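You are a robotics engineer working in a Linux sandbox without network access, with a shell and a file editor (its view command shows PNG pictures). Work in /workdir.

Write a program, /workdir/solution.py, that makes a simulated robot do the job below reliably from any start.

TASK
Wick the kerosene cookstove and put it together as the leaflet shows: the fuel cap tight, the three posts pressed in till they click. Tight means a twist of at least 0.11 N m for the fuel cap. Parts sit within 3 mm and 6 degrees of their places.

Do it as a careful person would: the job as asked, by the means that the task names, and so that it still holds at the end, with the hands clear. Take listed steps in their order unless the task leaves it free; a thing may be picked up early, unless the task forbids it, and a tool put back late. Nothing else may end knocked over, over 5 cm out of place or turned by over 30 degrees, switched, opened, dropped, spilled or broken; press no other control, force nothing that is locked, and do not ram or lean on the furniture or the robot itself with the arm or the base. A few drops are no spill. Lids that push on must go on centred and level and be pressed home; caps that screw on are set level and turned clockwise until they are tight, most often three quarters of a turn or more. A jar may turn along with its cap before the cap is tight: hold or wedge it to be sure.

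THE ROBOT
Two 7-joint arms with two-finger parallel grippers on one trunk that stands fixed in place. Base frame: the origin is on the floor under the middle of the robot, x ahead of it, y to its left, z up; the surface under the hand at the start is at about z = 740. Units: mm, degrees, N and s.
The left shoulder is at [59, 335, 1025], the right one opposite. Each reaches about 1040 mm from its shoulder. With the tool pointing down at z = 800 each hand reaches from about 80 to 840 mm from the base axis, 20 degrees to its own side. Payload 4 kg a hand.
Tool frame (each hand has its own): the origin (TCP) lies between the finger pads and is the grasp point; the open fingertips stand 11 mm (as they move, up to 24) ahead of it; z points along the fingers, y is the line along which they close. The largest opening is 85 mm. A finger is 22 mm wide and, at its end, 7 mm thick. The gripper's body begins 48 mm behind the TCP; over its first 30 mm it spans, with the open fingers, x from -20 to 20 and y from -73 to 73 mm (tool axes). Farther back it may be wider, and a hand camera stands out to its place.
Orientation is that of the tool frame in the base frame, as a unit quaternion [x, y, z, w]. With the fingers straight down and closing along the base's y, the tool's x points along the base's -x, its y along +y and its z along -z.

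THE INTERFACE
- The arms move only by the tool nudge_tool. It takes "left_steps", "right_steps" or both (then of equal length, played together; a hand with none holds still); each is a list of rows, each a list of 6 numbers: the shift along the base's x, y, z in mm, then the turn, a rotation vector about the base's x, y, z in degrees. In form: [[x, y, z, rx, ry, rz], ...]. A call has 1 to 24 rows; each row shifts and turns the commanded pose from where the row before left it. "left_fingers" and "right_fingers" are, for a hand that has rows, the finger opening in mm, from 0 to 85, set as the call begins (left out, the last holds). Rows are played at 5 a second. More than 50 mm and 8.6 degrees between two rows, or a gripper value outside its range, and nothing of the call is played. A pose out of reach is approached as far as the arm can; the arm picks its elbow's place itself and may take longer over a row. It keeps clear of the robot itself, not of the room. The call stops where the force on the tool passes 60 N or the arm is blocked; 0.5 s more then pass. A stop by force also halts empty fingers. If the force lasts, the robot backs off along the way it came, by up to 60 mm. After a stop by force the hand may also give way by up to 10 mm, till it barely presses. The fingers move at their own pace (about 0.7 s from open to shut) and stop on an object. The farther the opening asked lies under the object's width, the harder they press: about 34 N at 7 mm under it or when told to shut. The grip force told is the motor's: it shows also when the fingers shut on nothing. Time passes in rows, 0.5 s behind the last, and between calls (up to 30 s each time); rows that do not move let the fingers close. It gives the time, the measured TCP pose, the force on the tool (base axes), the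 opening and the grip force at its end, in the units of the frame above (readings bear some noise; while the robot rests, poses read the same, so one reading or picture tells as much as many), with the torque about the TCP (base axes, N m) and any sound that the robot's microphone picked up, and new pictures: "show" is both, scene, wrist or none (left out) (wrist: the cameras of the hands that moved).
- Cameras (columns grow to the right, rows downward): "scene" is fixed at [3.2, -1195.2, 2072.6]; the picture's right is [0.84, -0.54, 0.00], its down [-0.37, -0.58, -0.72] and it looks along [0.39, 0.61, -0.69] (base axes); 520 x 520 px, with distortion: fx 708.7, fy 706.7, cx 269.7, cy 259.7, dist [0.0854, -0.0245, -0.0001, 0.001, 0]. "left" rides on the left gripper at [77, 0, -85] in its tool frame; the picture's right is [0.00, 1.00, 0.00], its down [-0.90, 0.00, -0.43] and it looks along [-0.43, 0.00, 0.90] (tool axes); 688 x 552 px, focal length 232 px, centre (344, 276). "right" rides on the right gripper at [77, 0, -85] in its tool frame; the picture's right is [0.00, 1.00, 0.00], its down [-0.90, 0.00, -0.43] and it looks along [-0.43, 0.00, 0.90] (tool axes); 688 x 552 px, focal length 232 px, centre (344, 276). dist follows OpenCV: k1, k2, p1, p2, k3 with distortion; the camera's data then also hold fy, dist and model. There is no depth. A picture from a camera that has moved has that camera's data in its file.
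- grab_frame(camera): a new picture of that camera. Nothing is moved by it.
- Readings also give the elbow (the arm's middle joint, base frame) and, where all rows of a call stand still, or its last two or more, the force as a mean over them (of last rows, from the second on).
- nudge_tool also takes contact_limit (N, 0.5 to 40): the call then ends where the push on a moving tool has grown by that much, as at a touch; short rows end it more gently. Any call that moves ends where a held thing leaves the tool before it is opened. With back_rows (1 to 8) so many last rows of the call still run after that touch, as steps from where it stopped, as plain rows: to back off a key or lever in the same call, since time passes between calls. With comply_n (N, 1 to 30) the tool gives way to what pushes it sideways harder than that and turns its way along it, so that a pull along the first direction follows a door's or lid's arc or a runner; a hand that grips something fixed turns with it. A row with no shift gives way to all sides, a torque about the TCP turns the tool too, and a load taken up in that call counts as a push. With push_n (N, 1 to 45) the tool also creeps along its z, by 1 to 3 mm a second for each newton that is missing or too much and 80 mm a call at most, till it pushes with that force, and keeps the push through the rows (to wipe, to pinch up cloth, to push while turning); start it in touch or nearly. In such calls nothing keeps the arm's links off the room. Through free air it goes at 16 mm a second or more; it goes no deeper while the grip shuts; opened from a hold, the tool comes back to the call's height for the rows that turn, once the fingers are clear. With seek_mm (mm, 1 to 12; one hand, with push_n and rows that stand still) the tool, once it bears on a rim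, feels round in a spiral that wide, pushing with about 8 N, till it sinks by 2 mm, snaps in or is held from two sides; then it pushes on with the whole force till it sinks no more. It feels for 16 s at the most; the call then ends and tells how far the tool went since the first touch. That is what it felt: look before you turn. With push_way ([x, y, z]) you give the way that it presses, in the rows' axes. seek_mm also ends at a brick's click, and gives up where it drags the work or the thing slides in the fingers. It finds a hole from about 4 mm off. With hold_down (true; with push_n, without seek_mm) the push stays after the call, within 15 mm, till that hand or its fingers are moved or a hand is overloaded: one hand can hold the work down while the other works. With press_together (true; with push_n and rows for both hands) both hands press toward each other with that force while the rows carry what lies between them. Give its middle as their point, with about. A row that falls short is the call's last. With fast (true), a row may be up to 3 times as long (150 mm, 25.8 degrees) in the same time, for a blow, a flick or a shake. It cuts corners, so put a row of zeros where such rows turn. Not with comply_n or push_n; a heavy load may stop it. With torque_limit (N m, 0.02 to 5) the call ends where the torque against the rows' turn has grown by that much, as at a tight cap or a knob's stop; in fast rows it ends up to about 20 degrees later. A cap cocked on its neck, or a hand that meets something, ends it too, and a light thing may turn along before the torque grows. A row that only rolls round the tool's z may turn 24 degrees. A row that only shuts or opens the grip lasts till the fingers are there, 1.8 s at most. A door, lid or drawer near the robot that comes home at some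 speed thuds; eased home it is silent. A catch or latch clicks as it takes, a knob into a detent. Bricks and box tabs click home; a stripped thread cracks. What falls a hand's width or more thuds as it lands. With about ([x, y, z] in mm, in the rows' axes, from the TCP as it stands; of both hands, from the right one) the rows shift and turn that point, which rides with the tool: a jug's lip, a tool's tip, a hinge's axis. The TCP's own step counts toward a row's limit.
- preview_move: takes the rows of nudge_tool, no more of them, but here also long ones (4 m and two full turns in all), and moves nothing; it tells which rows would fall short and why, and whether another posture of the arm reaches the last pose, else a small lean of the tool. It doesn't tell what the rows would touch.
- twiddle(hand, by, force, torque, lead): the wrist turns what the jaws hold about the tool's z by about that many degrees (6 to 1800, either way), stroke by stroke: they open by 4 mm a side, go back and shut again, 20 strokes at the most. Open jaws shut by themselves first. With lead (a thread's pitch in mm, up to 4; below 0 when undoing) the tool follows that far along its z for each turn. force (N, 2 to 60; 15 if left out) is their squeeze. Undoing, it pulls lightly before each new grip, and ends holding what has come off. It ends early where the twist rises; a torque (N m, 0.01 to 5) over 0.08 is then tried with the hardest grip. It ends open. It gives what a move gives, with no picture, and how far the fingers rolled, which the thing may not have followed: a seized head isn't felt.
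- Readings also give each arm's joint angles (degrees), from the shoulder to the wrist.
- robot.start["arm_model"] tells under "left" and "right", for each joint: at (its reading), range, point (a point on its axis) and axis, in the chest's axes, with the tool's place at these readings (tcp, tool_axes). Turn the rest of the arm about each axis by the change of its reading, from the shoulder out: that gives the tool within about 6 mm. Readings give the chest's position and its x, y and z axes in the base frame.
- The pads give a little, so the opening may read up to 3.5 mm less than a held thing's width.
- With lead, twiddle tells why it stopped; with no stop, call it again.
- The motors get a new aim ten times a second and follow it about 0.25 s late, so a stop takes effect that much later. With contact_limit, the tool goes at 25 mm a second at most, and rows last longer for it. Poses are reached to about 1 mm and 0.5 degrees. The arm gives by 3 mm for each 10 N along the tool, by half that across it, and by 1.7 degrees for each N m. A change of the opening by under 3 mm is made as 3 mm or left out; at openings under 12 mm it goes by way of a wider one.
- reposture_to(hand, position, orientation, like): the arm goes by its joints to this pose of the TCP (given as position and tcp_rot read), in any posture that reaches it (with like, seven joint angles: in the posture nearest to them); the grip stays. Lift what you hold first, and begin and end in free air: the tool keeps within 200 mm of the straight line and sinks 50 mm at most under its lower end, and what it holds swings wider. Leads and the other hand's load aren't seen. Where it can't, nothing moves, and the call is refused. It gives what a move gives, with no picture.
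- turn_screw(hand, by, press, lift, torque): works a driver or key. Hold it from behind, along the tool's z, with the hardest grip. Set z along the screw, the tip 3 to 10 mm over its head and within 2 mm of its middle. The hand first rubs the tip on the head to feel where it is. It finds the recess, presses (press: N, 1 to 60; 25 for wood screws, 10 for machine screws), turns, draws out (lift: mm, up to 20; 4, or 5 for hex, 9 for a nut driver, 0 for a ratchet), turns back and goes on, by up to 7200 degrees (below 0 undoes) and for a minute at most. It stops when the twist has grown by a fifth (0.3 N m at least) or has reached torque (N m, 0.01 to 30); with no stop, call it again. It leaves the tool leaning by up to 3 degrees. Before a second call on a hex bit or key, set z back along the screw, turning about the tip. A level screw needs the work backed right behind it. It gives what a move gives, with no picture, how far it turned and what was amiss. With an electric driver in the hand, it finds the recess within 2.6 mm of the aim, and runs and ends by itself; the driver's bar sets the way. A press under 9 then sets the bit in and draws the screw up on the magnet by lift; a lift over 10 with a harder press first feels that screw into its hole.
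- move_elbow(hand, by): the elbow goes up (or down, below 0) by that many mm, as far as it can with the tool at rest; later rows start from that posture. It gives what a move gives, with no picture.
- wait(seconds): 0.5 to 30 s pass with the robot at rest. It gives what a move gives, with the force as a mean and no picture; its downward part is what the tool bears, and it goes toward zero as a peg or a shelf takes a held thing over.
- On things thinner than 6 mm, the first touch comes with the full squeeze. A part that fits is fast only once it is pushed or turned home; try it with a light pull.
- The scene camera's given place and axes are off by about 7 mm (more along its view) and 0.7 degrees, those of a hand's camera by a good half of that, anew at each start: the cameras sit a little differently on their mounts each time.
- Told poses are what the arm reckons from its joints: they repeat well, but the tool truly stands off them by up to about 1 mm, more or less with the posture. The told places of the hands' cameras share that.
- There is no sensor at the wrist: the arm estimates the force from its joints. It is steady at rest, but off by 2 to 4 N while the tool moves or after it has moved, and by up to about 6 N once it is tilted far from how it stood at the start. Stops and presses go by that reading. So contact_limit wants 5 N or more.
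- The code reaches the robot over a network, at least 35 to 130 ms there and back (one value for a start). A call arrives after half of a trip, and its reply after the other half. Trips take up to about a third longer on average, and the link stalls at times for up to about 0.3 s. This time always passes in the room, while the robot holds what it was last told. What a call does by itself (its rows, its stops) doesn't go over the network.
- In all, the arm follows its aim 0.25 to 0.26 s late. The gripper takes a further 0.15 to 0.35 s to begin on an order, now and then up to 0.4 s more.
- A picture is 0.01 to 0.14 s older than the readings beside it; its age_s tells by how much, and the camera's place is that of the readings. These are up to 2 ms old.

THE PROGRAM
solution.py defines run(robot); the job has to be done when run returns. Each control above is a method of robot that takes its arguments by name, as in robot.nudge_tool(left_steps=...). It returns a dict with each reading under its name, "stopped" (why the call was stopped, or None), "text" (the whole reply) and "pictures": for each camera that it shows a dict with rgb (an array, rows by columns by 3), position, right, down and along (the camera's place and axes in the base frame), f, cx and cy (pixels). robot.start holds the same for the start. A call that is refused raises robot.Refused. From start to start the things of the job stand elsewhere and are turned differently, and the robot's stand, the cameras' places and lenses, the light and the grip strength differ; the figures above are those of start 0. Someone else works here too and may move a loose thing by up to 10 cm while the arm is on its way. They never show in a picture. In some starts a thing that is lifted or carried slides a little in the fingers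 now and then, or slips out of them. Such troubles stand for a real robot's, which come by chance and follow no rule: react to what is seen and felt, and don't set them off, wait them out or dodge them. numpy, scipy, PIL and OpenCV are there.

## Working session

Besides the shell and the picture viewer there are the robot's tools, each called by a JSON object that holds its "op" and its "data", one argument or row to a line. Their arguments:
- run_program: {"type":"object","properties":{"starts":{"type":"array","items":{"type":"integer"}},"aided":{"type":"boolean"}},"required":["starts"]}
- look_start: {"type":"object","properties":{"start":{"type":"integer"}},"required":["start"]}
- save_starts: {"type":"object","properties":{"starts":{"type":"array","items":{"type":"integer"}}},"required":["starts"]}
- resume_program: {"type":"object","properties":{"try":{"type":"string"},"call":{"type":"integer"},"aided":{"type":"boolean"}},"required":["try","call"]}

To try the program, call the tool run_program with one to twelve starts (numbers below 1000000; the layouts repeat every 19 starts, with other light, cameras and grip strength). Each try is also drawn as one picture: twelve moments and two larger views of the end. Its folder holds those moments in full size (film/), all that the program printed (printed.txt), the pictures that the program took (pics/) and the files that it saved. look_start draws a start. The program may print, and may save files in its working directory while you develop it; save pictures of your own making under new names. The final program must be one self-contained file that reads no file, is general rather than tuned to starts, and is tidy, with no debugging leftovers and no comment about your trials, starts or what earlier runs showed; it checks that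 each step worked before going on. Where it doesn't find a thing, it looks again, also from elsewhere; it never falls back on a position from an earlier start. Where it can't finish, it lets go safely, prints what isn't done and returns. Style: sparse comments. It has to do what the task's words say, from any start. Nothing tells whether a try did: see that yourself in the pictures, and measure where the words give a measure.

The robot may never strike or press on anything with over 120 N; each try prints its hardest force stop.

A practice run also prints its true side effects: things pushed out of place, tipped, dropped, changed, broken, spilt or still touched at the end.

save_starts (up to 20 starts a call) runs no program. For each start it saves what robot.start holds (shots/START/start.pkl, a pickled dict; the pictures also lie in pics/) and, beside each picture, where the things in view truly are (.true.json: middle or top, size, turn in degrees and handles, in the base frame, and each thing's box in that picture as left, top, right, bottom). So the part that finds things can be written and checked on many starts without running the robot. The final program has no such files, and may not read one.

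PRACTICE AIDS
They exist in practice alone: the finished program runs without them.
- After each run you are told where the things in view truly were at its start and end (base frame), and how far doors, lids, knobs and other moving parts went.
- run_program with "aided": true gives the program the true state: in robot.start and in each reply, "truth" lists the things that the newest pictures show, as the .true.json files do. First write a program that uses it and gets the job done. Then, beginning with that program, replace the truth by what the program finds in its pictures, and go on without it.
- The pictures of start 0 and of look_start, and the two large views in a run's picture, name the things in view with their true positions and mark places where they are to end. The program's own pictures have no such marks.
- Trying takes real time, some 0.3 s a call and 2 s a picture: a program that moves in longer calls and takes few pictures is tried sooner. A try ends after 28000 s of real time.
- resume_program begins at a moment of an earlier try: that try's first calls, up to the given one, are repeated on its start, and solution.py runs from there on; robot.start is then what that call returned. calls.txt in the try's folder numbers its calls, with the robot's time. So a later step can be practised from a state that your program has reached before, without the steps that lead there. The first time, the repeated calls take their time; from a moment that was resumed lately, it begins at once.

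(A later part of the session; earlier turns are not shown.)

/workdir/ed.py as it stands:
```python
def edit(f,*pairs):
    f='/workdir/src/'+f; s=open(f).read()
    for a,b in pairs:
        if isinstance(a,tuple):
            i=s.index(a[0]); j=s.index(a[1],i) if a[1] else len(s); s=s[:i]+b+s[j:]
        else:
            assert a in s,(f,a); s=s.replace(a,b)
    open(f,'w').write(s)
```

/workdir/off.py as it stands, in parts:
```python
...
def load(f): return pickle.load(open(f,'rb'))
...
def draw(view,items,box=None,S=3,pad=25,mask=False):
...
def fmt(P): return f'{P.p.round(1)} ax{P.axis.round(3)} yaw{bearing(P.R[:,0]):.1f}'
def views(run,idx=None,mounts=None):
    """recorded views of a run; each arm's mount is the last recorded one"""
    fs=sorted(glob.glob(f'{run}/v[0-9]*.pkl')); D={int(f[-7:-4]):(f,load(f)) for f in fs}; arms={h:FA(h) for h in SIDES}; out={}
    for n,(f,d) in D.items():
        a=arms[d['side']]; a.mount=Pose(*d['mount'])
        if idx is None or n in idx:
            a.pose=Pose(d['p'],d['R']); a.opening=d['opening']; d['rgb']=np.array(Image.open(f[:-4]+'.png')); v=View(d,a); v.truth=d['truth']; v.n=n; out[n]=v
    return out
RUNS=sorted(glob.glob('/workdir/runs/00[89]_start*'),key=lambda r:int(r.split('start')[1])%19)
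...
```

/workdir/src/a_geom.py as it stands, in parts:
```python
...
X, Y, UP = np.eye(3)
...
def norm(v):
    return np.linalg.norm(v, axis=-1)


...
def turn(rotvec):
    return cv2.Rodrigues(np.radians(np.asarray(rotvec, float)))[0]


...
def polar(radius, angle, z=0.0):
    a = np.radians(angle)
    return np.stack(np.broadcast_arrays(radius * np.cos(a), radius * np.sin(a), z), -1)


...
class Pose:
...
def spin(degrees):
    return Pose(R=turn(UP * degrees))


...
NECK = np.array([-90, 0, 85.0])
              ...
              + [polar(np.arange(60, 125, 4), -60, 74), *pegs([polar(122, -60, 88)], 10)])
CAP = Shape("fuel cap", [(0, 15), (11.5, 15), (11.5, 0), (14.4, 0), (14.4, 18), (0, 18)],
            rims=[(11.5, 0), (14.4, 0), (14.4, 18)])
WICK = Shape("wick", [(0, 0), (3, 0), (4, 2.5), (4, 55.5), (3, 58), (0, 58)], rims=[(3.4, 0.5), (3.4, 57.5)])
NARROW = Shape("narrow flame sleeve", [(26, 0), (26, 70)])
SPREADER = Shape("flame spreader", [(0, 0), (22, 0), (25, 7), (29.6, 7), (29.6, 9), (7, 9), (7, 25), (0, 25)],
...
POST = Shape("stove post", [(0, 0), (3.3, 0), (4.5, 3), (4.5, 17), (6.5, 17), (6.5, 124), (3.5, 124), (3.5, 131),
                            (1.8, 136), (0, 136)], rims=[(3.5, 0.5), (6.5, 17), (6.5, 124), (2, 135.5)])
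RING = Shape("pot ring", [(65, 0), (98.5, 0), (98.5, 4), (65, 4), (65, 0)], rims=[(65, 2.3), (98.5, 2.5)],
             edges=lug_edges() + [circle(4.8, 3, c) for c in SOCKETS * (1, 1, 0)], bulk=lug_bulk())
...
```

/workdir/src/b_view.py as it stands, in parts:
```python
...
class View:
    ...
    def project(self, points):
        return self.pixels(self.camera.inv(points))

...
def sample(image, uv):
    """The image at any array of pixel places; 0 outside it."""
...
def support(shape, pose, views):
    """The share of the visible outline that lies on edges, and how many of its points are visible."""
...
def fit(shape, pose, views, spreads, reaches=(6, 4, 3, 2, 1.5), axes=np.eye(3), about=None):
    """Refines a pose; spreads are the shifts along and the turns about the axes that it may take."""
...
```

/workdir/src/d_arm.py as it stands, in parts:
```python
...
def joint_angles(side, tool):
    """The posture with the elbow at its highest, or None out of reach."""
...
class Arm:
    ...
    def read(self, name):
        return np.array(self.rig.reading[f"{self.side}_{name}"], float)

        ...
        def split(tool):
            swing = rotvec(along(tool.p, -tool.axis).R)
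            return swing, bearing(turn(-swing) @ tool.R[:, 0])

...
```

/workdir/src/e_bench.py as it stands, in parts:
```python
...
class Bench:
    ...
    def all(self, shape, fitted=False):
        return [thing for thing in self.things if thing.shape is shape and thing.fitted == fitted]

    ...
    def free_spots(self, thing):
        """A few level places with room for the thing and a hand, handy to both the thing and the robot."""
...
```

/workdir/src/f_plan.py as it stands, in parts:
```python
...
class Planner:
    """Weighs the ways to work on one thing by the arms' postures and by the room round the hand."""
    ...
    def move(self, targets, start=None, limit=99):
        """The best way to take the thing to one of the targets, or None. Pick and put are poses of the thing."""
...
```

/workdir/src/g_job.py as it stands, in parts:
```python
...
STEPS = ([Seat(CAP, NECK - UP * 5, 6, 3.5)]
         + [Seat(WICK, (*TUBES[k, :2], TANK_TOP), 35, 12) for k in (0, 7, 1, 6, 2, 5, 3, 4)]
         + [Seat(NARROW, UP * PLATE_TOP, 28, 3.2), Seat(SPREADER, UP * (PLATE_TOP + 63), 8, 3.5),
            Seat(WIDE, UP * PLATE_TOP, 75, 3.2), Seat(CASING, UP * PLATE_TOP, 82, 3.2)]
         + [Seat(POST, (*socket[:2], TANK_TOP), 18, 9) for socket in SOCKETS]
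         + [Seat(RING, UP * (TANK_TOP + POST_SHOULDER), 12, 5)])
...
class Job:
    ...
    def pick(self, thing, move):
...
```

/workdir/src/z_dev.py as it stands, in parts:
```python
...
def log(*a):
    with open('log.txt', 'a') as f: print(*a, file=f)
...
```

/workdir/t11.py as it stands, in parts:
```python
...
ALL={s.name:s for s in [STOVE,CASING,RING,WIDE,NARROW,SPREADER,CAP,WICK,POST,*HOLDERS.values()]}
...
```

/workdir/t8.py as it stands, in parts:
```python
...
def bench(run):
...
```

View /workdir/v/a.png

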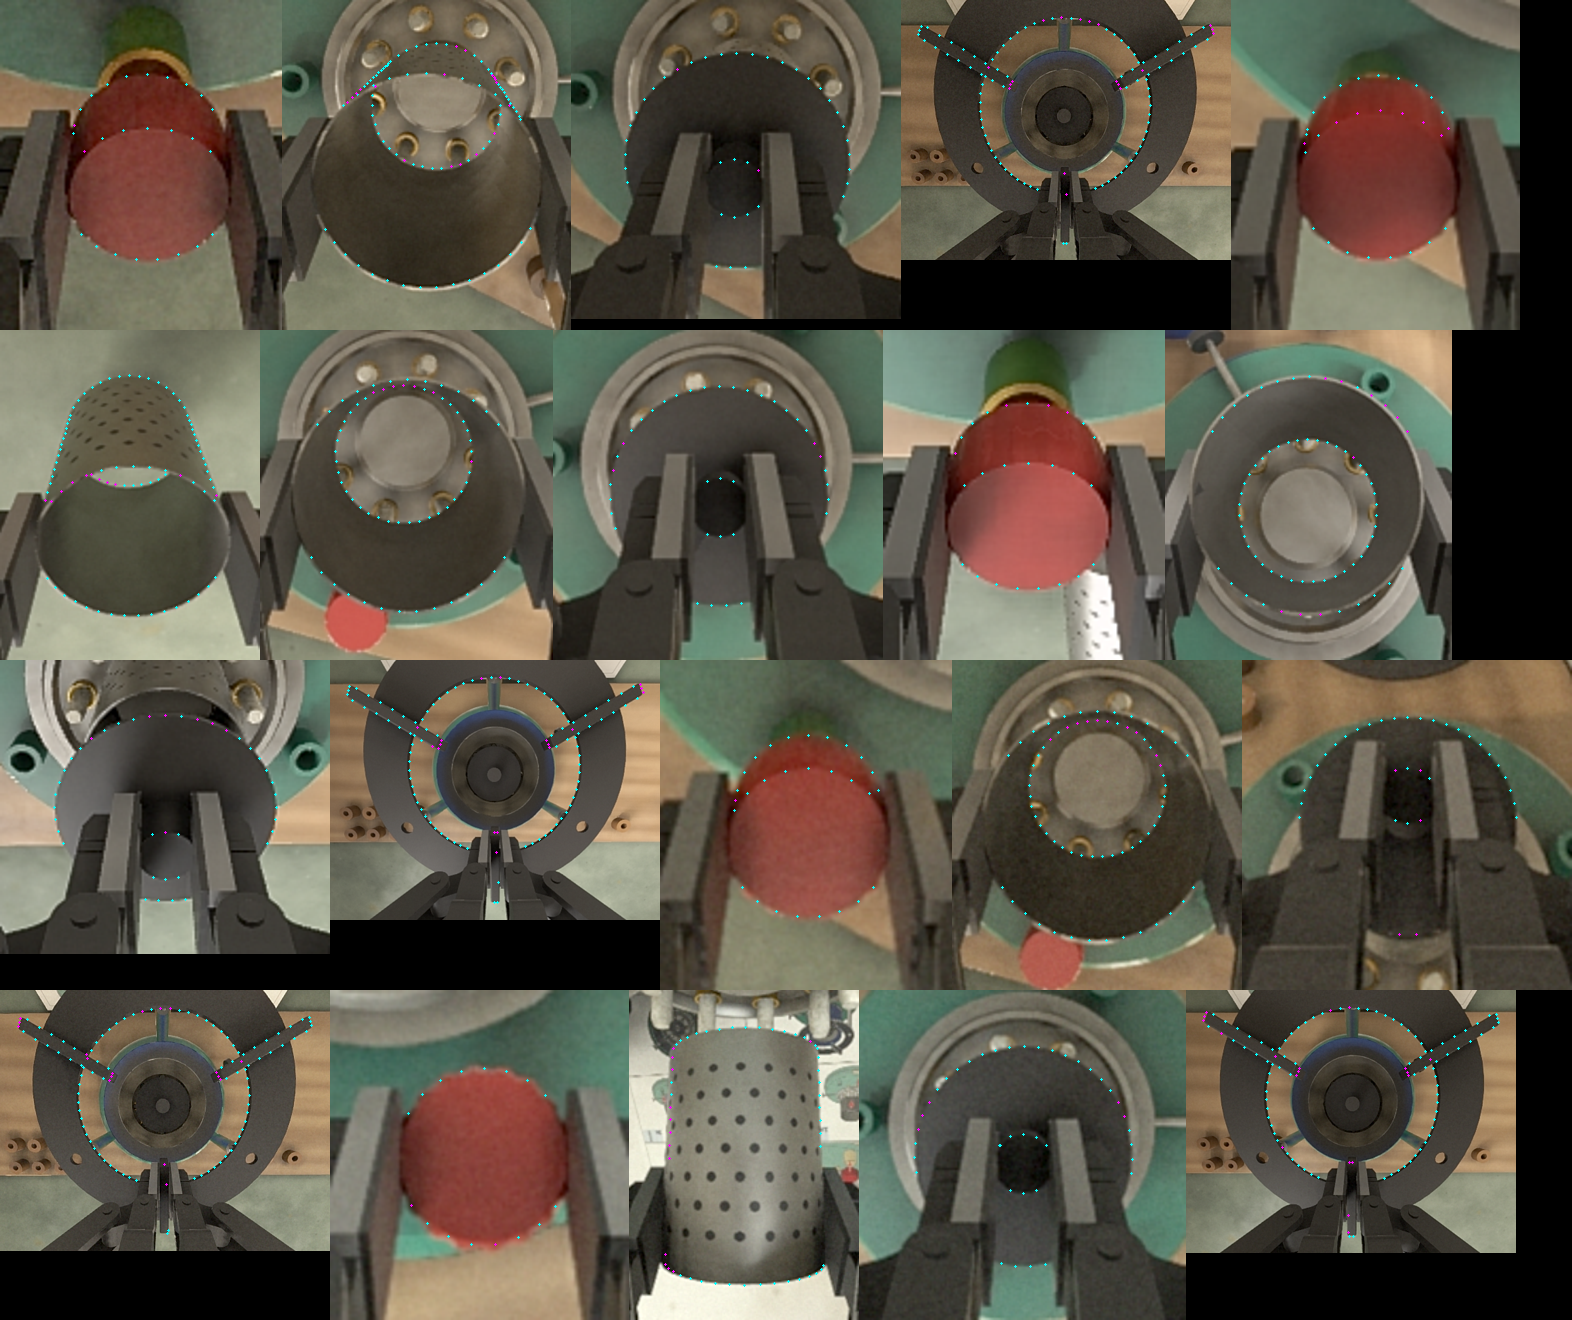

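```bash
cd /workdir && python - <<'E'
from ed import edit
edit('a_geom.py',("(14.4, 0), (14.4, 18), (0, 18)],\n            rims=[(11.5, 0), (14.4, 0), (14.4, 18)])","(14.7, 0), (14.7, 18), (0, 18)],\n            rims=[(11.5, 0), (14.7, 0), (14.7, 18)])"),("[(26, 0), (26, 70)]","[(26.5, 0), (26.5, 70)]"))
E
python t11.py 'narrow flame sleeve,fuel cap' | sed 's/  */ /g; s/\[ /[/g; s/F0.*B/B/'
cat > t12.py <<'E'
from t8 import *
st=load(RUNS[0]+'/start.pkl'); print([j['range'] for j in st['arm_model']['right']['joints']] if 'joints' in st['arm_model']['right'] else st['arm_model']['right'])
def show(m): return m and f"{m.arm.side[0]} c{m.cost:.1f} pick {180-(m.pick@m.grasp.pose).tilt:.0f} q{joint_angles(m.arm.side,m.pick@m.grasp.pose)[3:].round()} put {180-(m.put@m.grasp.pose).tilt:.0f} q{joint_angles(m.arm.side,m.put@m.grasp.pose)[3:].round()}"
for run in ('runs/009_start21','runs/009_start22'):
    B,S=bench(run); t=B.all(CAP)[0]; print(run,fmt(t.pose),S.p); P=Planner(B,arms,t); spots=B.free_spots(t); print(np.round(spots))
    seat=S@Pose(NECK-UP*5); on_side=Pose(UP*CAP.radius,turn(Y*90))@Pose(-CAP.middle)
    for a in range(0,360,30):
        pose=Pose(spots[0])@spin(a)@on_side; t0=time.time()
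        print(a,'|',show(P.move([pose])),'|',show(P.move([seat],pose)),'|',show(P.move([Pose(spots[0])],pose)),round(time.time()-t0,1))
E
python t12.py | sed 's/  */ /g; s/\[ /[/g; s/\. / /g; s/\.\]/]/g'
```

```text
20 20 fuel c N 0.50 [0.6 -0.5 -0.3] B 0.68 [1.3 -0.9 0.7] 2.0/3 0.2s
20 48 narrow N 0.57 [0.7 -0.2 0. ] B 0.69 [1.3 -0.2 1. ] 0.2/0 0.2s
31 20 fuel c N 0.17 [-0.9 0.2 0.1] B 0.56 [0.2 0.6 0.3] 5.2/3 0.1s
31 48 narrow N 0.27 [-1.3 -0. 0. ] B 0.76 [0.3 0.1 0.5] 0.7/0 0.1s
31 50 narrow N 0.72 [-0.3 -0.5 0. ] B 0.74 [-0.4 -0.6 -0.3] 0.4/0 0.2s
32 20 fuel c N 0.23 [-1.2 -0.1 -0.1] B 0.63 [0.5 -0.3 0.6] 4.0/0 0.2s
32 48 narrow N 0.41 [1.5 1.5 1.5] B 0.79 [1.2 0.6 -0.6] 0.7/1 0.2s
34 20 fuel c N 0.37 [0. -0.3 -0.3] B 0.63 [-0.3 -0.5 -2.1] 5.4/0 0.1s
34 48 narrow N 0.71 [-0.4 -0.2 -0.7] B 0.78 [-0.6 -0.3 -1.2] 0.3/0 0.2s
37 22 fuel c N 0.39 [-0.8 0.3 0.5] B 0.59 [-0.7 0.2 0. ] 3.7/2 0.1s
37 50 narrow N 0.27 [-0.8 -0.6 1.7] B 0.72 [-1.3 -0.3 -0.5] 1.9/3 0.2s
{'at': [-17.4, 31.13, -55.26, 80.84, 25.48, 81.12, 142.22], 'range': [[-175.0, 175.0], [-126.0, 126.0], [-175.0, 175.0], [2.0, 145.0], [-175.0, 175.0], [-117.0, 117.0], [-175.0, 175.0]], 'point': [[60.0, -330.0, -128.4], [58.4, -335.1, 0.0], [160.3, -373.7, 180.1], [260.9, -401.5, 362.9], [420.4, -270.5, 333.4], [503.0, -206.2, 317.0], [502.9, -206.1, 149.6]], 'axis': [[0.0, 0.0, 1.0], [0.2991, 0.9542, 0.0], [-0.4933, 0.1546, -0.856], [-0.5008, 0.7541, 0.4248], [-0.7807, -0.6055, 0.1545], [-0.6129, 0.7902, -0.0002], [0.0, 0.0002, 1.0]], 'slides': [False, False, False, False, False, False, False], 'tcp': [502.9, -206.1, 7.5], 'tool_axes': [[-1.0, -0.0003, 0.0], [-0.0003, 1.0, -0.0002], [0.0, -0.0002, -1.0]]}
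runs/009_start21 [514.6 -314.2 758 ] ax[0 -0 -1] yaw0.0 [725 -10 752]
[[509 -450 740]
 [510 -210 740]
 [510 -90 740]]
0 | None | None | None 0.5
30 | r c4.7 pick 45 q[91 43 65 -149] put 45 q[127 -102 44 -6] | None | None 0.6
60 | r c3.5 pick 45 q[91 43 65 -149] put 45 q[103 -57 55 -28] | r c3.4 pick 32 q[86 30 62 -143] put 58 q[80 71 63 49] | None 0.9
90 | r c3.5 pick 45 q[91 43 65 -149] put 45 q[78 -35 75 -32] | r c2.3 pick 45 q[103 57 55 28] put 45 q[78 57 56 -115] | r c3.5 pick 45 q[103 57 55 28] put 45 q[91 -45 64 148] 0.8
120 | r c4.0 pick 45 q[91 43 65 -149] put 45 q[54 -21 96 -24] | r c3.5 pick 45 q[127 101 44 6] put 45 q[78 57 56 -115] | r c4.7 pick 45 q[127 101 44 6] put 45 q[91 -45 64 148] 0.8
150 | r c4.2 pick 58 q[85 47 77 -154] put 32 q[60 -6 88 -9] | l c7.2 pick 45 q[33 45 40 -68] put 45 q[74 55 58 66] | l c14.3 pick 45 q[33 45 40 112] put 45 q[30 -43 41 66] 0.7
180 | None | None | None 0.7
210 | None | r c3.5 pick 45 q[127 -102 44 -6] put 45 q[78 57 56 -115] | r c4.7 pick 45 q[127 -102 44 -6] put 45 q[91 -45 64 148] 0.6
240 | r c4.4 pick 58 q[85 47 77 -154] put 32 q[86 30 62 37] | r c2.3 pick 45 q[103 -57 55 -28] put 45 q[78 57 56 -115] | r c3.5 pick 45 q[103 -57 55 -28] put 45 q[91 -45 64 148] 0.8
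270 | r c3.5 pick 45 q[91 43 65 -149] put 45 q[103 57 55 28] | r c2.3 pick 45 q[78 -35 75 -32] put 45 q[78 57 56 -115] | r c3.5 pick 45 q[78 -35 75 -32] put 45 q[91 -45 64 148] 0.7
300 | r c4.7 pick 45 q[91 43 65 -149] put 45 q[127 101 44 6] | r c2.5 pick 32 q[70 -17 78 -25] put 58 q[60 59 78 -124] | r c3.6 pick 32 q[70 -17 78 -25] put 58 q[70 -40 88 151] 0.6
330 | l c10.5 pick 45 q[63 65 39 78] put 45 q[33 45 40 -68] | r c2.6 pick 32 q[60 -6 88 -9] put 58 q[60 59 78 -124] | r c3.7 pick 32 q[60 -6 88 -9] put 58 q[70 -40 88 151] 0.4
runs/009_start22 [544.8 -557.8 758 ] ax[0 -0 -1] yaw0.0 [625 -110 752]
[[471 -570 740]
 [611 -570 740]
 [610 -470 752]]
0 | r c6.4 pick 58 q[74 -53 77 145] put 32 q[129 -119 26 -17] | r c3.3 pick 32 q[61 12 86 18] put 58 q[79 52 81 -141] | r c3.6 pick 32 q[61 12 86 18] put 58 q[67 -40 89 150] 0.4
30 | r c3.1 pick 45 q[80 -47 66 139] put 45 q[113 -75 47 -22] | None | None 0.6
60 | r c3.1 pick 45 q[80 -47 66 139] put 45 q[88 -44 66 -33] | None | None 0.8
90 | r c3.1 pick 45 q[80 -47 66 139] put 45 q[63 -27 88 -30] | None | None 0.7
120 | r c3.4 pick 58 q[74 -53 77 145] put 32 q[60 -11 86 -18] | None | None 0.7
150 | r c3.7 pick 58 q[74 -53 77 145] put 32 q[55 0 91 0] | None | None 0.5
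180 | r c3.4 pick 58 q[74 -53 77 145] put 32 q[61 12 86 18] | r c6.2 pick 32 q[129 -119 26 -17] put 58 q[79 52 81 -141] | r c6.6 pick 32 q[129 -119 26 -17] put 58 q[67 -40 89 150] 0.6
210 | None | r c2.9 pick 45 q[113 -75 47 -22] put 45 q[96 55 60 -134] | r c3.5 pick 45 q[113 -75 47 -22] put 45 q[89 -44 65 147] 0.7
240 | None | r c2.8 pick 45 q[88 -44 66 -33] put 45 q[96 55 60 -134] | r c3.5 pick 45 q[88 -44 66 -33] put 45 q[89 -44 65 147] 0.7
270 | None | r c2.9 pick 45 q[63 -27 88 -30] put 45 q[96 55 60 -134] | r c3.5 pick 32 q[75 -23 72 -32] put 58 q[67 -40 89 150] 0.6
300 | None | r c3.3 pick 32 q[60 -11 86 -18] put 58 q[79 52 81 -141] | r c3.6 pick 32 q[60 -11 86 -18] put 58 q[67 -40 89 150] 0.4
330 | None | r c3.5 pick 32 q[55 0 91 0] put 58 q[79 52 81 -141] | r c3.9 pick 32 q[55 0 91 0] put 58 q[67 -40 89 150] 0.4
```

```bash
cd /workdir && python - <<'E'
import re,glob,numpy as np,collections
A=collections.defaultdict(list); S=collections.defaultdict(list); ST=collections.defaultdict(list)
for f in glob.glob('runs/01[45]*/log.txt'):
    last=None
    for l in open(f):
        v=[float(x) for x in re.findall(r'-?\d+\.?\d*',l)]
        if l.startswith('## again') and 'err' in l:
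            n=re.match(r'## again (\D+)',l).group(1)
            if np.abs(v[4:7]).max()<8: A[n].append(v[:7])
        if l.startswith('## load'): last=re.match(r'## load (\D+)',l).group(1)
        if l.startswith('## seated'): S[last].append(v[:4])
        if l.startswith('## stove'): ST[last].append([v[0],v[1],v[5],v[6]])
for n,a in A.items():
    a=np.array(a); print(n,len(a),'support',np.percentile(a[:,0],[0,50]).round(2),'after',np.percentile(np.hypot(a[:,4],a[:,5]),[50,90,100]).round(1),'before',np.percentile(np.hypot(a[:,4]-a[:,1],a[:,5]-a[:,2]),[50,90,100]).round(1),'half',np.percentile(np.hypot(a[:,4]-a[:,1]/2,a[:,5]-a[:,2]/2),[50,90,100]).round(1))
for T in (S,ST):
  print()
  for n,a in T.items():
    a=np.array(a); print(n,len(a),'support',np.percentile(a[:,0],[0,20,50]).round(2),'count',np.percentile(a[:,1],[0,50]),'shift',np.percentile(np.hypot(a[:,2],a[:,3]),[50,90,100]).round(1))
E
grep -h '^## cap' runs/01[45]*/log.txt
```

```text
fuel cap  9 support [0.44 0.5 ] after [0.7 1.2 1.3] before [0.9 1.1 1.2] half [0.7 1.2 1.2]
wick in its holder  64 support [0.47 0.58] after [0.6 1.  1.5] before [0.8 1.5 1.8] half [0.6 1.1 1.6]
narrow flame sleeve  10 support [0.48 0.6 ] after [0.6 1.3 1.6] before [0.8 1.6 1.9] half [0.5 1.1 1.3]
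flame spreader  8 support [0.41 0.64] after [0.4 0.7 0.8] before [0.7 1.4 1.7] half [0.5 0.9 1. ]
wide flame sleeve  10 support [0.57 0.72] after [0.7 1.2 1.2] before [1.4 2.7 2.7] half [1.1 1.9 1.9]
burner casing  10 support [0.58 0.64] after [0.6 0.9 0.9] before [0.6 1.9 6. ] half [0.5 1.3 3.2]
post in its holder  16 support [0.29 0.43] after [1.  1.7 1.9] before [0.5 0.7 0.9] half [0.6 0.9 1.2]
pot ring  5 support [0.61 0.65] after [0.9 1.4 1.6] before [1.  1.8 1.8] half [0.8 1.5 1.7]

fuel cap  8 support [0.47 0.54 0.56] count [23.  40.5] shift [0.5 0.9 1. ]
wick  64 support [0.45 0.53 0.58] count [26. 26.] shift [0.7 1.1 1.4]
narrow flame sleeve  8 support [0.48 0.54 0.56] count [67. 83.] shift [0.3 0.9 1.2]
flame spreader  8 support [0.51 0.52 0.55] count [36.  62.5] shift [0.6 0.9 1. ]
wide flame sleeve  8 support [0.6  0.66 0.68] count [69. 94.] shift [0.7 0.9 1.3]
burner casing  8 support [0.56 0.58 0.6 ] count [63.  67.5] shift [0.6 1.1 1.5]
stove post  21 support [0.34 0.47 0.53] count [28. 65.] shift [0.5 0.9 1.2]
pot ring  5 support [0.54 0.6  0.61] count [128. 128.] shift [0.7 0.9 1. ]

fuel cap  8 support [0.61 0.74 0.76] count [146. 178.] shift [0.4 0.5 0.6]
wick  64 support [0.77 0.8  0.83] count [ 60. 143.] shift [0.3 0.6 0.9]
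narrow flame sleeve  8 support [0.59 0.71 0.76] count [ 82. 107.] shift [0.3 0.3 0.4]
flame spreader  8 support [0.61 0.78 0.8 ] count [ 29. 102.] shift [0.3 0.4 0.7]
wide flame sleeve  8 support [0.73 0.75 0.78] count [ 74.  100.5] shift [0.5 0.7 0.9]
burner casing  9 support [0.51 0.53 0.57] count [44. 69.] shift [0.3 0.6 0.6]
stove post  23 support [0.   0.44 0.5 ] count [ 0. 27.] shift [0.3 0.5 0.9]
pot ring  5 support [0. 0. 0.] count [0. 0.] shift [0.  0.1 0.1]
## cap True 0.49 [635.   89.3 824.6] err[-0.  -0.7 -0.4] tilt 0.0/0
## cap True 0.55 [535.2  -9.4 824.5] err[ 0.2 -0.4 -0.5] tilt 0.0/0
## cap True 0.68 [586.   89.4 825.1] err[ 1.  -0.6  0.1] tilt 0.0/0
## cap True 0.52 [584.5  39.1 826.1] err[-0.5 -0.9  1.1] tilt 0.0/0
## cap True 0.54 [635.1  40.  824.4] err[ 0.1  0.  -0.6] tilt 0.0/0
## cap True 0.55 [ 534.6 -110.5  824.4] err[-0.4 -0.5 -0.6] tilt 0.0/0
## cap True 0.55 [634.5  40.5 825.8] err[-0.5  0.5  0.8] tilt 0.0/0
## cap True 0.60 [635.   90.3 824.8] err[ 0.   0.3 -0.2] tilt 0.0/0
```

```bash
cd /workdir && cat > t13.py <<'E'
from t11 import *
import re
pos,neg=[],[]; other={}
for run in sorted(glob.glob('runs/015*')):
    L=[l for l in open(run+'/log.txt') if l.startswith(('view','## seated','## load'))]; idx={}
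    for l in L:
        if l.startswith('view'): n=int(l.split()[1])
        elif 'load' in l: name=re.match(r'## load (\D+) ',l).group(1)
        else: idx[n]=name
    V=views(run,list(idx))
    for n,name in idx.items():
        d=load(f'{run}/v{n:03d}.pkl'); v=V[n]; S=Pose(*d['stove']); sh=ALL[name]
        th=[(ALL[a],Pose(p,R)) for a,p,R,f in d['things']]; v.screens=[(a,p) for a,p in th if norm((p.p-S.p)[:2])<170]
        if sh is WICK:
            k=sum(1 for a,p,R,f in d['things'] if a=='wick' and f); seats=[s for s in STEPS if s.shape is WICK]
            for j in range(k,min(k+3,8)):
                P=S@Pose(seats[j].place); f=fit(WICK,P,[v],(1.5,1.5,1.5,0,0,0),(3,2,1.5))
                m=sample(v.marks,v.project(f.pose(np.outer([46,50,54,57],UP))))[:,1].mean()
                (pos if j==k else neg).append((f.support,norm(f.pose.p-P.p),m,f.pose.p[2]-P.p[2]))
        elif sh is not POST:
            P=S@Pose([s for s in STEPS if s.shape is sh][0].place)
            if sh is RING: P=max((P@spin(a) for a in (0,120,240)),key=lambda p:support(sh,p,[v])[0])
            f=fit(sh,P,[v],(2,2,2,2,2,0),(4,3,2,1.5)); t=[t for t in d['truth'] if t['name']==name][0]
            other.setdefault(name,[]).append(f"{f.support:.2f} d{(f.pose(sh.middle)-P(sh.middle)).round(1)} t{f.pose.tilt:.1f}/{t['tilt']} z{t['centre'][2]-P(sh.middle)[2]:.1f}")
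for a in (pos,neg): print(np.percentile(a,[0,10,50,90,100],axis=0).T.round(2))
for k,v in other.items(): print(k,*v,sep='\n  ')
E
python t13.py | sed 's/  */ /g; s/\[ /[/g'
```

```text
[[0.43 0.52 0.57 0.69 0.72]
 [0.15 0.31 0.73 1.03 1.35]
 [0.9 0.94 1. 1. 1. ]
 [-0.18 -0.1 0.01 0.11 0.23]]
[[0. 0. 0.26 0.44 0.52]
 [0. 0. 0.26 0.86 1.48]
 [0. 0. 0.5 1. 1. ]
 [-0.74 -0.02 0. 0.26 0.36]]
fuel cap
 0.61 d[0.7 -0.4 0. ] t1.1/0 z-1.0
 0.62 d[0.7 0.8 -0.2] t0.3/0 z-1.0
 0.65 d[1.5 0.4 0.8] t0.3/0 z-1.0
 0.63 d[0.4 0.6 -0.3] t0.8/0 z-1.0
 0.73 d[-0.5 0.4 0.5] t0.1/0 z-1.0
narrow flame sleeve
 0.65 d[0.3 -0.2 -1.3] t1.0/0 z0.0
 0.81 d[0.1 -0.2 -2.3] t0.7/0 z0.0
 0.74 d[0.2 -0.1 -0.8] t0.2/0 z0.0
 0.77 d[0.1 0. -2.9] t0.6/0 z0.0
 0.57 d[-1.1 0.4 0.1] t0.6/0 z0.0
flame spreader
 0.66 d[0.7 0.2 -0.6] t0.1/0 z-0.5
 0.52 d[0.2 0.8 -0.2] t0.2/0 z-0.5
 0.54 d[0.5 0. 0.4] t0.3/0 z-0.5
 0.61 d[0.2 -0.4 -0.3] t0.5/0 z-0.5
 0.59 d[0.2 -0.3 -0.2] t0.5/0 z-0.5
wide flame sleeve
 0.69 d[-0.5 -1.3 1.4] t0.6/0 z0.0
 0.79 d[0.8 -1.3 0.1] t0.5/0 z0.0
 0.72 d[0.3 -1.5 1.1] t0.9/0 z0.0
 0.71 d[0.5 0.9 -0.8] t0.3/0 z0.0
 0.75 d[-0.7 -0.1 -0.2] t0.2/0 z0.0
burner casing
 0.70 d[0. 0.1 1.6] t0.6/0 z-0.1
 0.61 d[-0.1 -0.3 0.1] t0.3/0 z-0.1
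 0.49 d[-0.4 -0.7 -0.1] t0.8/0 z-0.1
 0.64 d[-0.3 0.2 0.7] t0.7/0 z-0.1
 0.61 d[-0.3 -0.5 -0.1] t1.8/0 z-0.1
pot ring
 0.73 d[-0.5 -0.4 1.3] t0.2/0 z1.0
 0.71 d[0.4 0.9 1.2] t0.4/0 z1.0
 0.69 d[0.6 0.3 1.9] t0.2/0 z1.0
 0.72 d[0.7 -0.4 1.5] t0.2/0 z1.0
```

```bash
cd /workdir && sed -i 's/(26.5, 0), (26.5, 70)/(26.3, 0), (26.3, 70)/' src/a_geom.py && python - <<'E'
s=open('t13.py').read()
s=s.replace("(pos if j==k else neg).append((f.support,norm(f.pose.p-P.p),m,f.pose.p[2]-P.p[2]))","""uv=v.project(P(np.outer([35,40,45,50,55],UP))); li=sample(v.tones,uv)[:,2]; ref=np.median(sample(v.tones,v.project(S(polar(23,np.arange(0,360,20),95))))[:,2])
                if sample(v.free,uv).min()>.5: (pos if j==k else neg).append((li[0]-ref,li.min()-ref,li[-1]-ref,sample(v.marks,uv)[:,1].min(),sample(v.marks,uv)[:,1].mean(),li[0]-li[-1]))
                if j==k and n%5==0: ims.append(draw(v,[(WICK,P)],S=-300,pad=45))""").replace("pos,neg=[],[]","ims=[];pos,neg=[],[]").replace("for k,v in other.items(): print(k,*v,sep='\\n  ')","cat(ims[:8],cols=4)").replace("elif sh is not POST:","elif 0:")
open('t14.py','w').write(s)
E
python t14.py | sed 's/  */ /g; s/\[ /[/g'
```

```text
[[-0.23 -0.02 0.37 0.89 1.23]
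 [-0.23 -0.02 0.37 0.89 1.23]
 [0.63 0.83 0.98 1.1 1.35]
 [0. 0. 0.56 1. 1. ]
 [0.41 0.5 0.82 1. 1. ]
 [-1.04 -0.84 -0.64 -0.18 -0.03]]
[[-2.19 -2.15 -1.7 -1.4 -1.23]
 [-2.19 -2.15 -1.73 -1.44 -1.32]
 [-1.9 -0.46 -0.01 0.39 0.71]
 [0. 0. 0. 0. 0. ]
 [0. 0. 0.2 0.33 0.38]
 [-2.6 -2.07 -1.71 -1.33 -0.27]]
```

View /workdir/v/a.png

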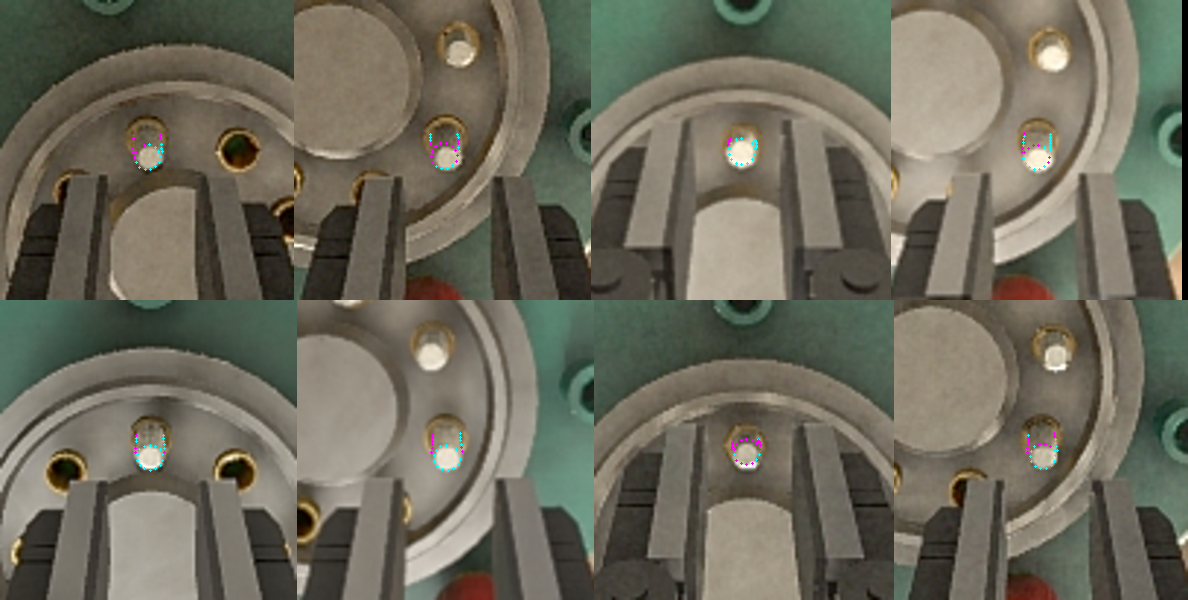

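```bash
cd /workdir && for r in 015_start20 015_start37 015_start34; do echo $r; grep -B2 -A1 'out of reach' runs/$r/log.txt | grep -v '^--\|^view' | sed "s/ F \[[^]]*\] T \[[^]]*\]//; s/, / /g; s/ t [0-9.]* ([0-9.]*)//; s/hand out of reach approached as far as the arm can/OOR/; s/nudge//" | awk '/OOR/{print; getline; print}' | cut -c1-150 | head -14; done
```

```text
015_start20
1 move_ l 0 {'by': 300} [436.3 323.7 1116.2] o 85.1 q [-21 10 -27 83 4 87 174] ['left OOR: row 1']
2  r 24  [469.5 -428.5 1096.6] o 85.1 q [-14 7 2 90 -3 71 31] 
31 move_ r 0 {'by': 300} [635.5 13.3 947.2] o 85.1 q [23 38 -12 77 12 40 71] ['right OOR: row 1']
140  l 12 {'left_fingers': 24.0} [541.5 223.0 938.2] o 23.9 q [-36 49 -75 92 41 64 31] 
141 move_ l 0 {'by': 300} [541.2 222.6 937.6] o 23.9 q [-6 28 -15 93 -8 53 73] ['left OOR: row 1']
142  l 3  [541.7 222.6 872.1] o 23.9 q [-6 33 -15 98 -7 43 74] 
262 move_ l 0 {'by': 300} [585.2 331.4 939.3] o 24.5 q [21 31 21 88 2 55 -64] ['left OOR: row 1']
263  l 3  [585.3 331.4 872.5] o 24.5 q [21 36 21 93 1 45 -65] 
317 move_ r 0 {'by': 300} [743.3 -347.0 981.6] o 19.6 q [19 44 26 60 0 60 -47] ['right OOR: row 1']
318  r 3  [743.3 -346.8 901.2] o 19.6 q [20 48 26 68 0 48 -50] 
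354 move_ l 0 {'by': 300} [565.4 -86.1 988.6] o 30.4 q [17 42 -22 65 -9 59 61] ['left OOR: row 1']
355  l 3  [565.4 -86.7 929.6] o 30.4 q [16 45 -23 70 -9 51 64] 
015_start37
1 move_ l 0 {'by': 300} [452.0 302.3 1123.5] o 85.2 q [-26 14 -41 79 9 89 166] ['left OOR: row 1']
2  r 24  [469.6 -383.2 1097.7] o 85.2 q [4 5 14 92 -3 71 24] 
72 move_ r 0 {'by': 300} [626.1 91.1 940.0] o 29.7 q [59 48 15 65 31 52 -81] ['right OOR: row 1']
73  r 3  [624.7 92.8 884.2] o 29.7 q [60 52 17 69 32 46 -86] 
224 move_ l 0 {'by': 300} [627.2 284.4 938.5] o 24.3 q [-21 35 -19 87 -19 48 77] ['left OOR: row 1']
225  l 3  [627.3 283.9 867.1] o 24.3 q [-21 41 -20 91 -19 39 81] 
359 move_ r 0 {'by': 300} [715.8 90.9 968.4] o 53.7 q [60 56 24 59 44 48 87] ['right OOR: row 1']
360  r 2  [716.5 90.5 943.3] o 53.7 q [61 58 25 61 45 45 85] 
015_start34
185 move_ l 0 {'by': 300} [745.1 22.0 979.8] o 8.0 q [9 52 -18 46 -4 61 42] ['left OOR: row 1']
186  l 2  [745.8 21.8 933.3] o 8.0 q [9 54 -18 50 -4 55 43] 
197 move_ l 0 {'by': 300} [572.3 228.9 939.5] o 24.4 q [44 29 27 97 17 45 -78] ['left OOR: row 1']
198  l 3  [571.9 229.7 867.4] o 24.4 q [44 36 27 102 17 34 -82] 
215 move_ l 0 {'by': 300} [627.9 282.5 939.3] o 24.4 q [-13 33 -6 87 -28 51 84] ['left OOR: row 1']
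216  l 3  [627.6 282.3 868.2] o 24.4 q [-14 39 -9 92 -31 41 90] 
224 move_ l 0 {'by': 300} [716.4 2.3 980.2] o 7.6 q [40 49 13 49 11 63 -51] ['left OOR: row 1']
225  l 2  [716.2 2.0 932.7] o 7.6 q [40 51 14 54 11 56 -53] 
327 move_ r 0 {'by': 300} [722.1 28.2 970.3] o 13.6 q [4 52 -11 67 -60 50 102] ['right OOR: row 1']
328  r 2  [722.0 28.3 964.1] o 13.6 q [4 52 -11 67 -60 49 102] 
405 move_ r 0 {'by': 300} [574.3 -96.7 986.0] o 30.0 q [58 30 22 92 35 49 -91] ['right OOR: row 1']
406  r 3  [574.4 -96.8 923.7] o 30.0 q [59 36 23 97 37 41 -98] 
453 move_ r 0 {'by': 300} [603.0 -259.3 969.2] o 30.4 q [-6 31 -12 80 -5 61 58] ['right OOR: row 1']
454  r 1  [603.2 -259.4 969.1] o 30.4 q [-6 31 -12 80 -5 61 58] 
```

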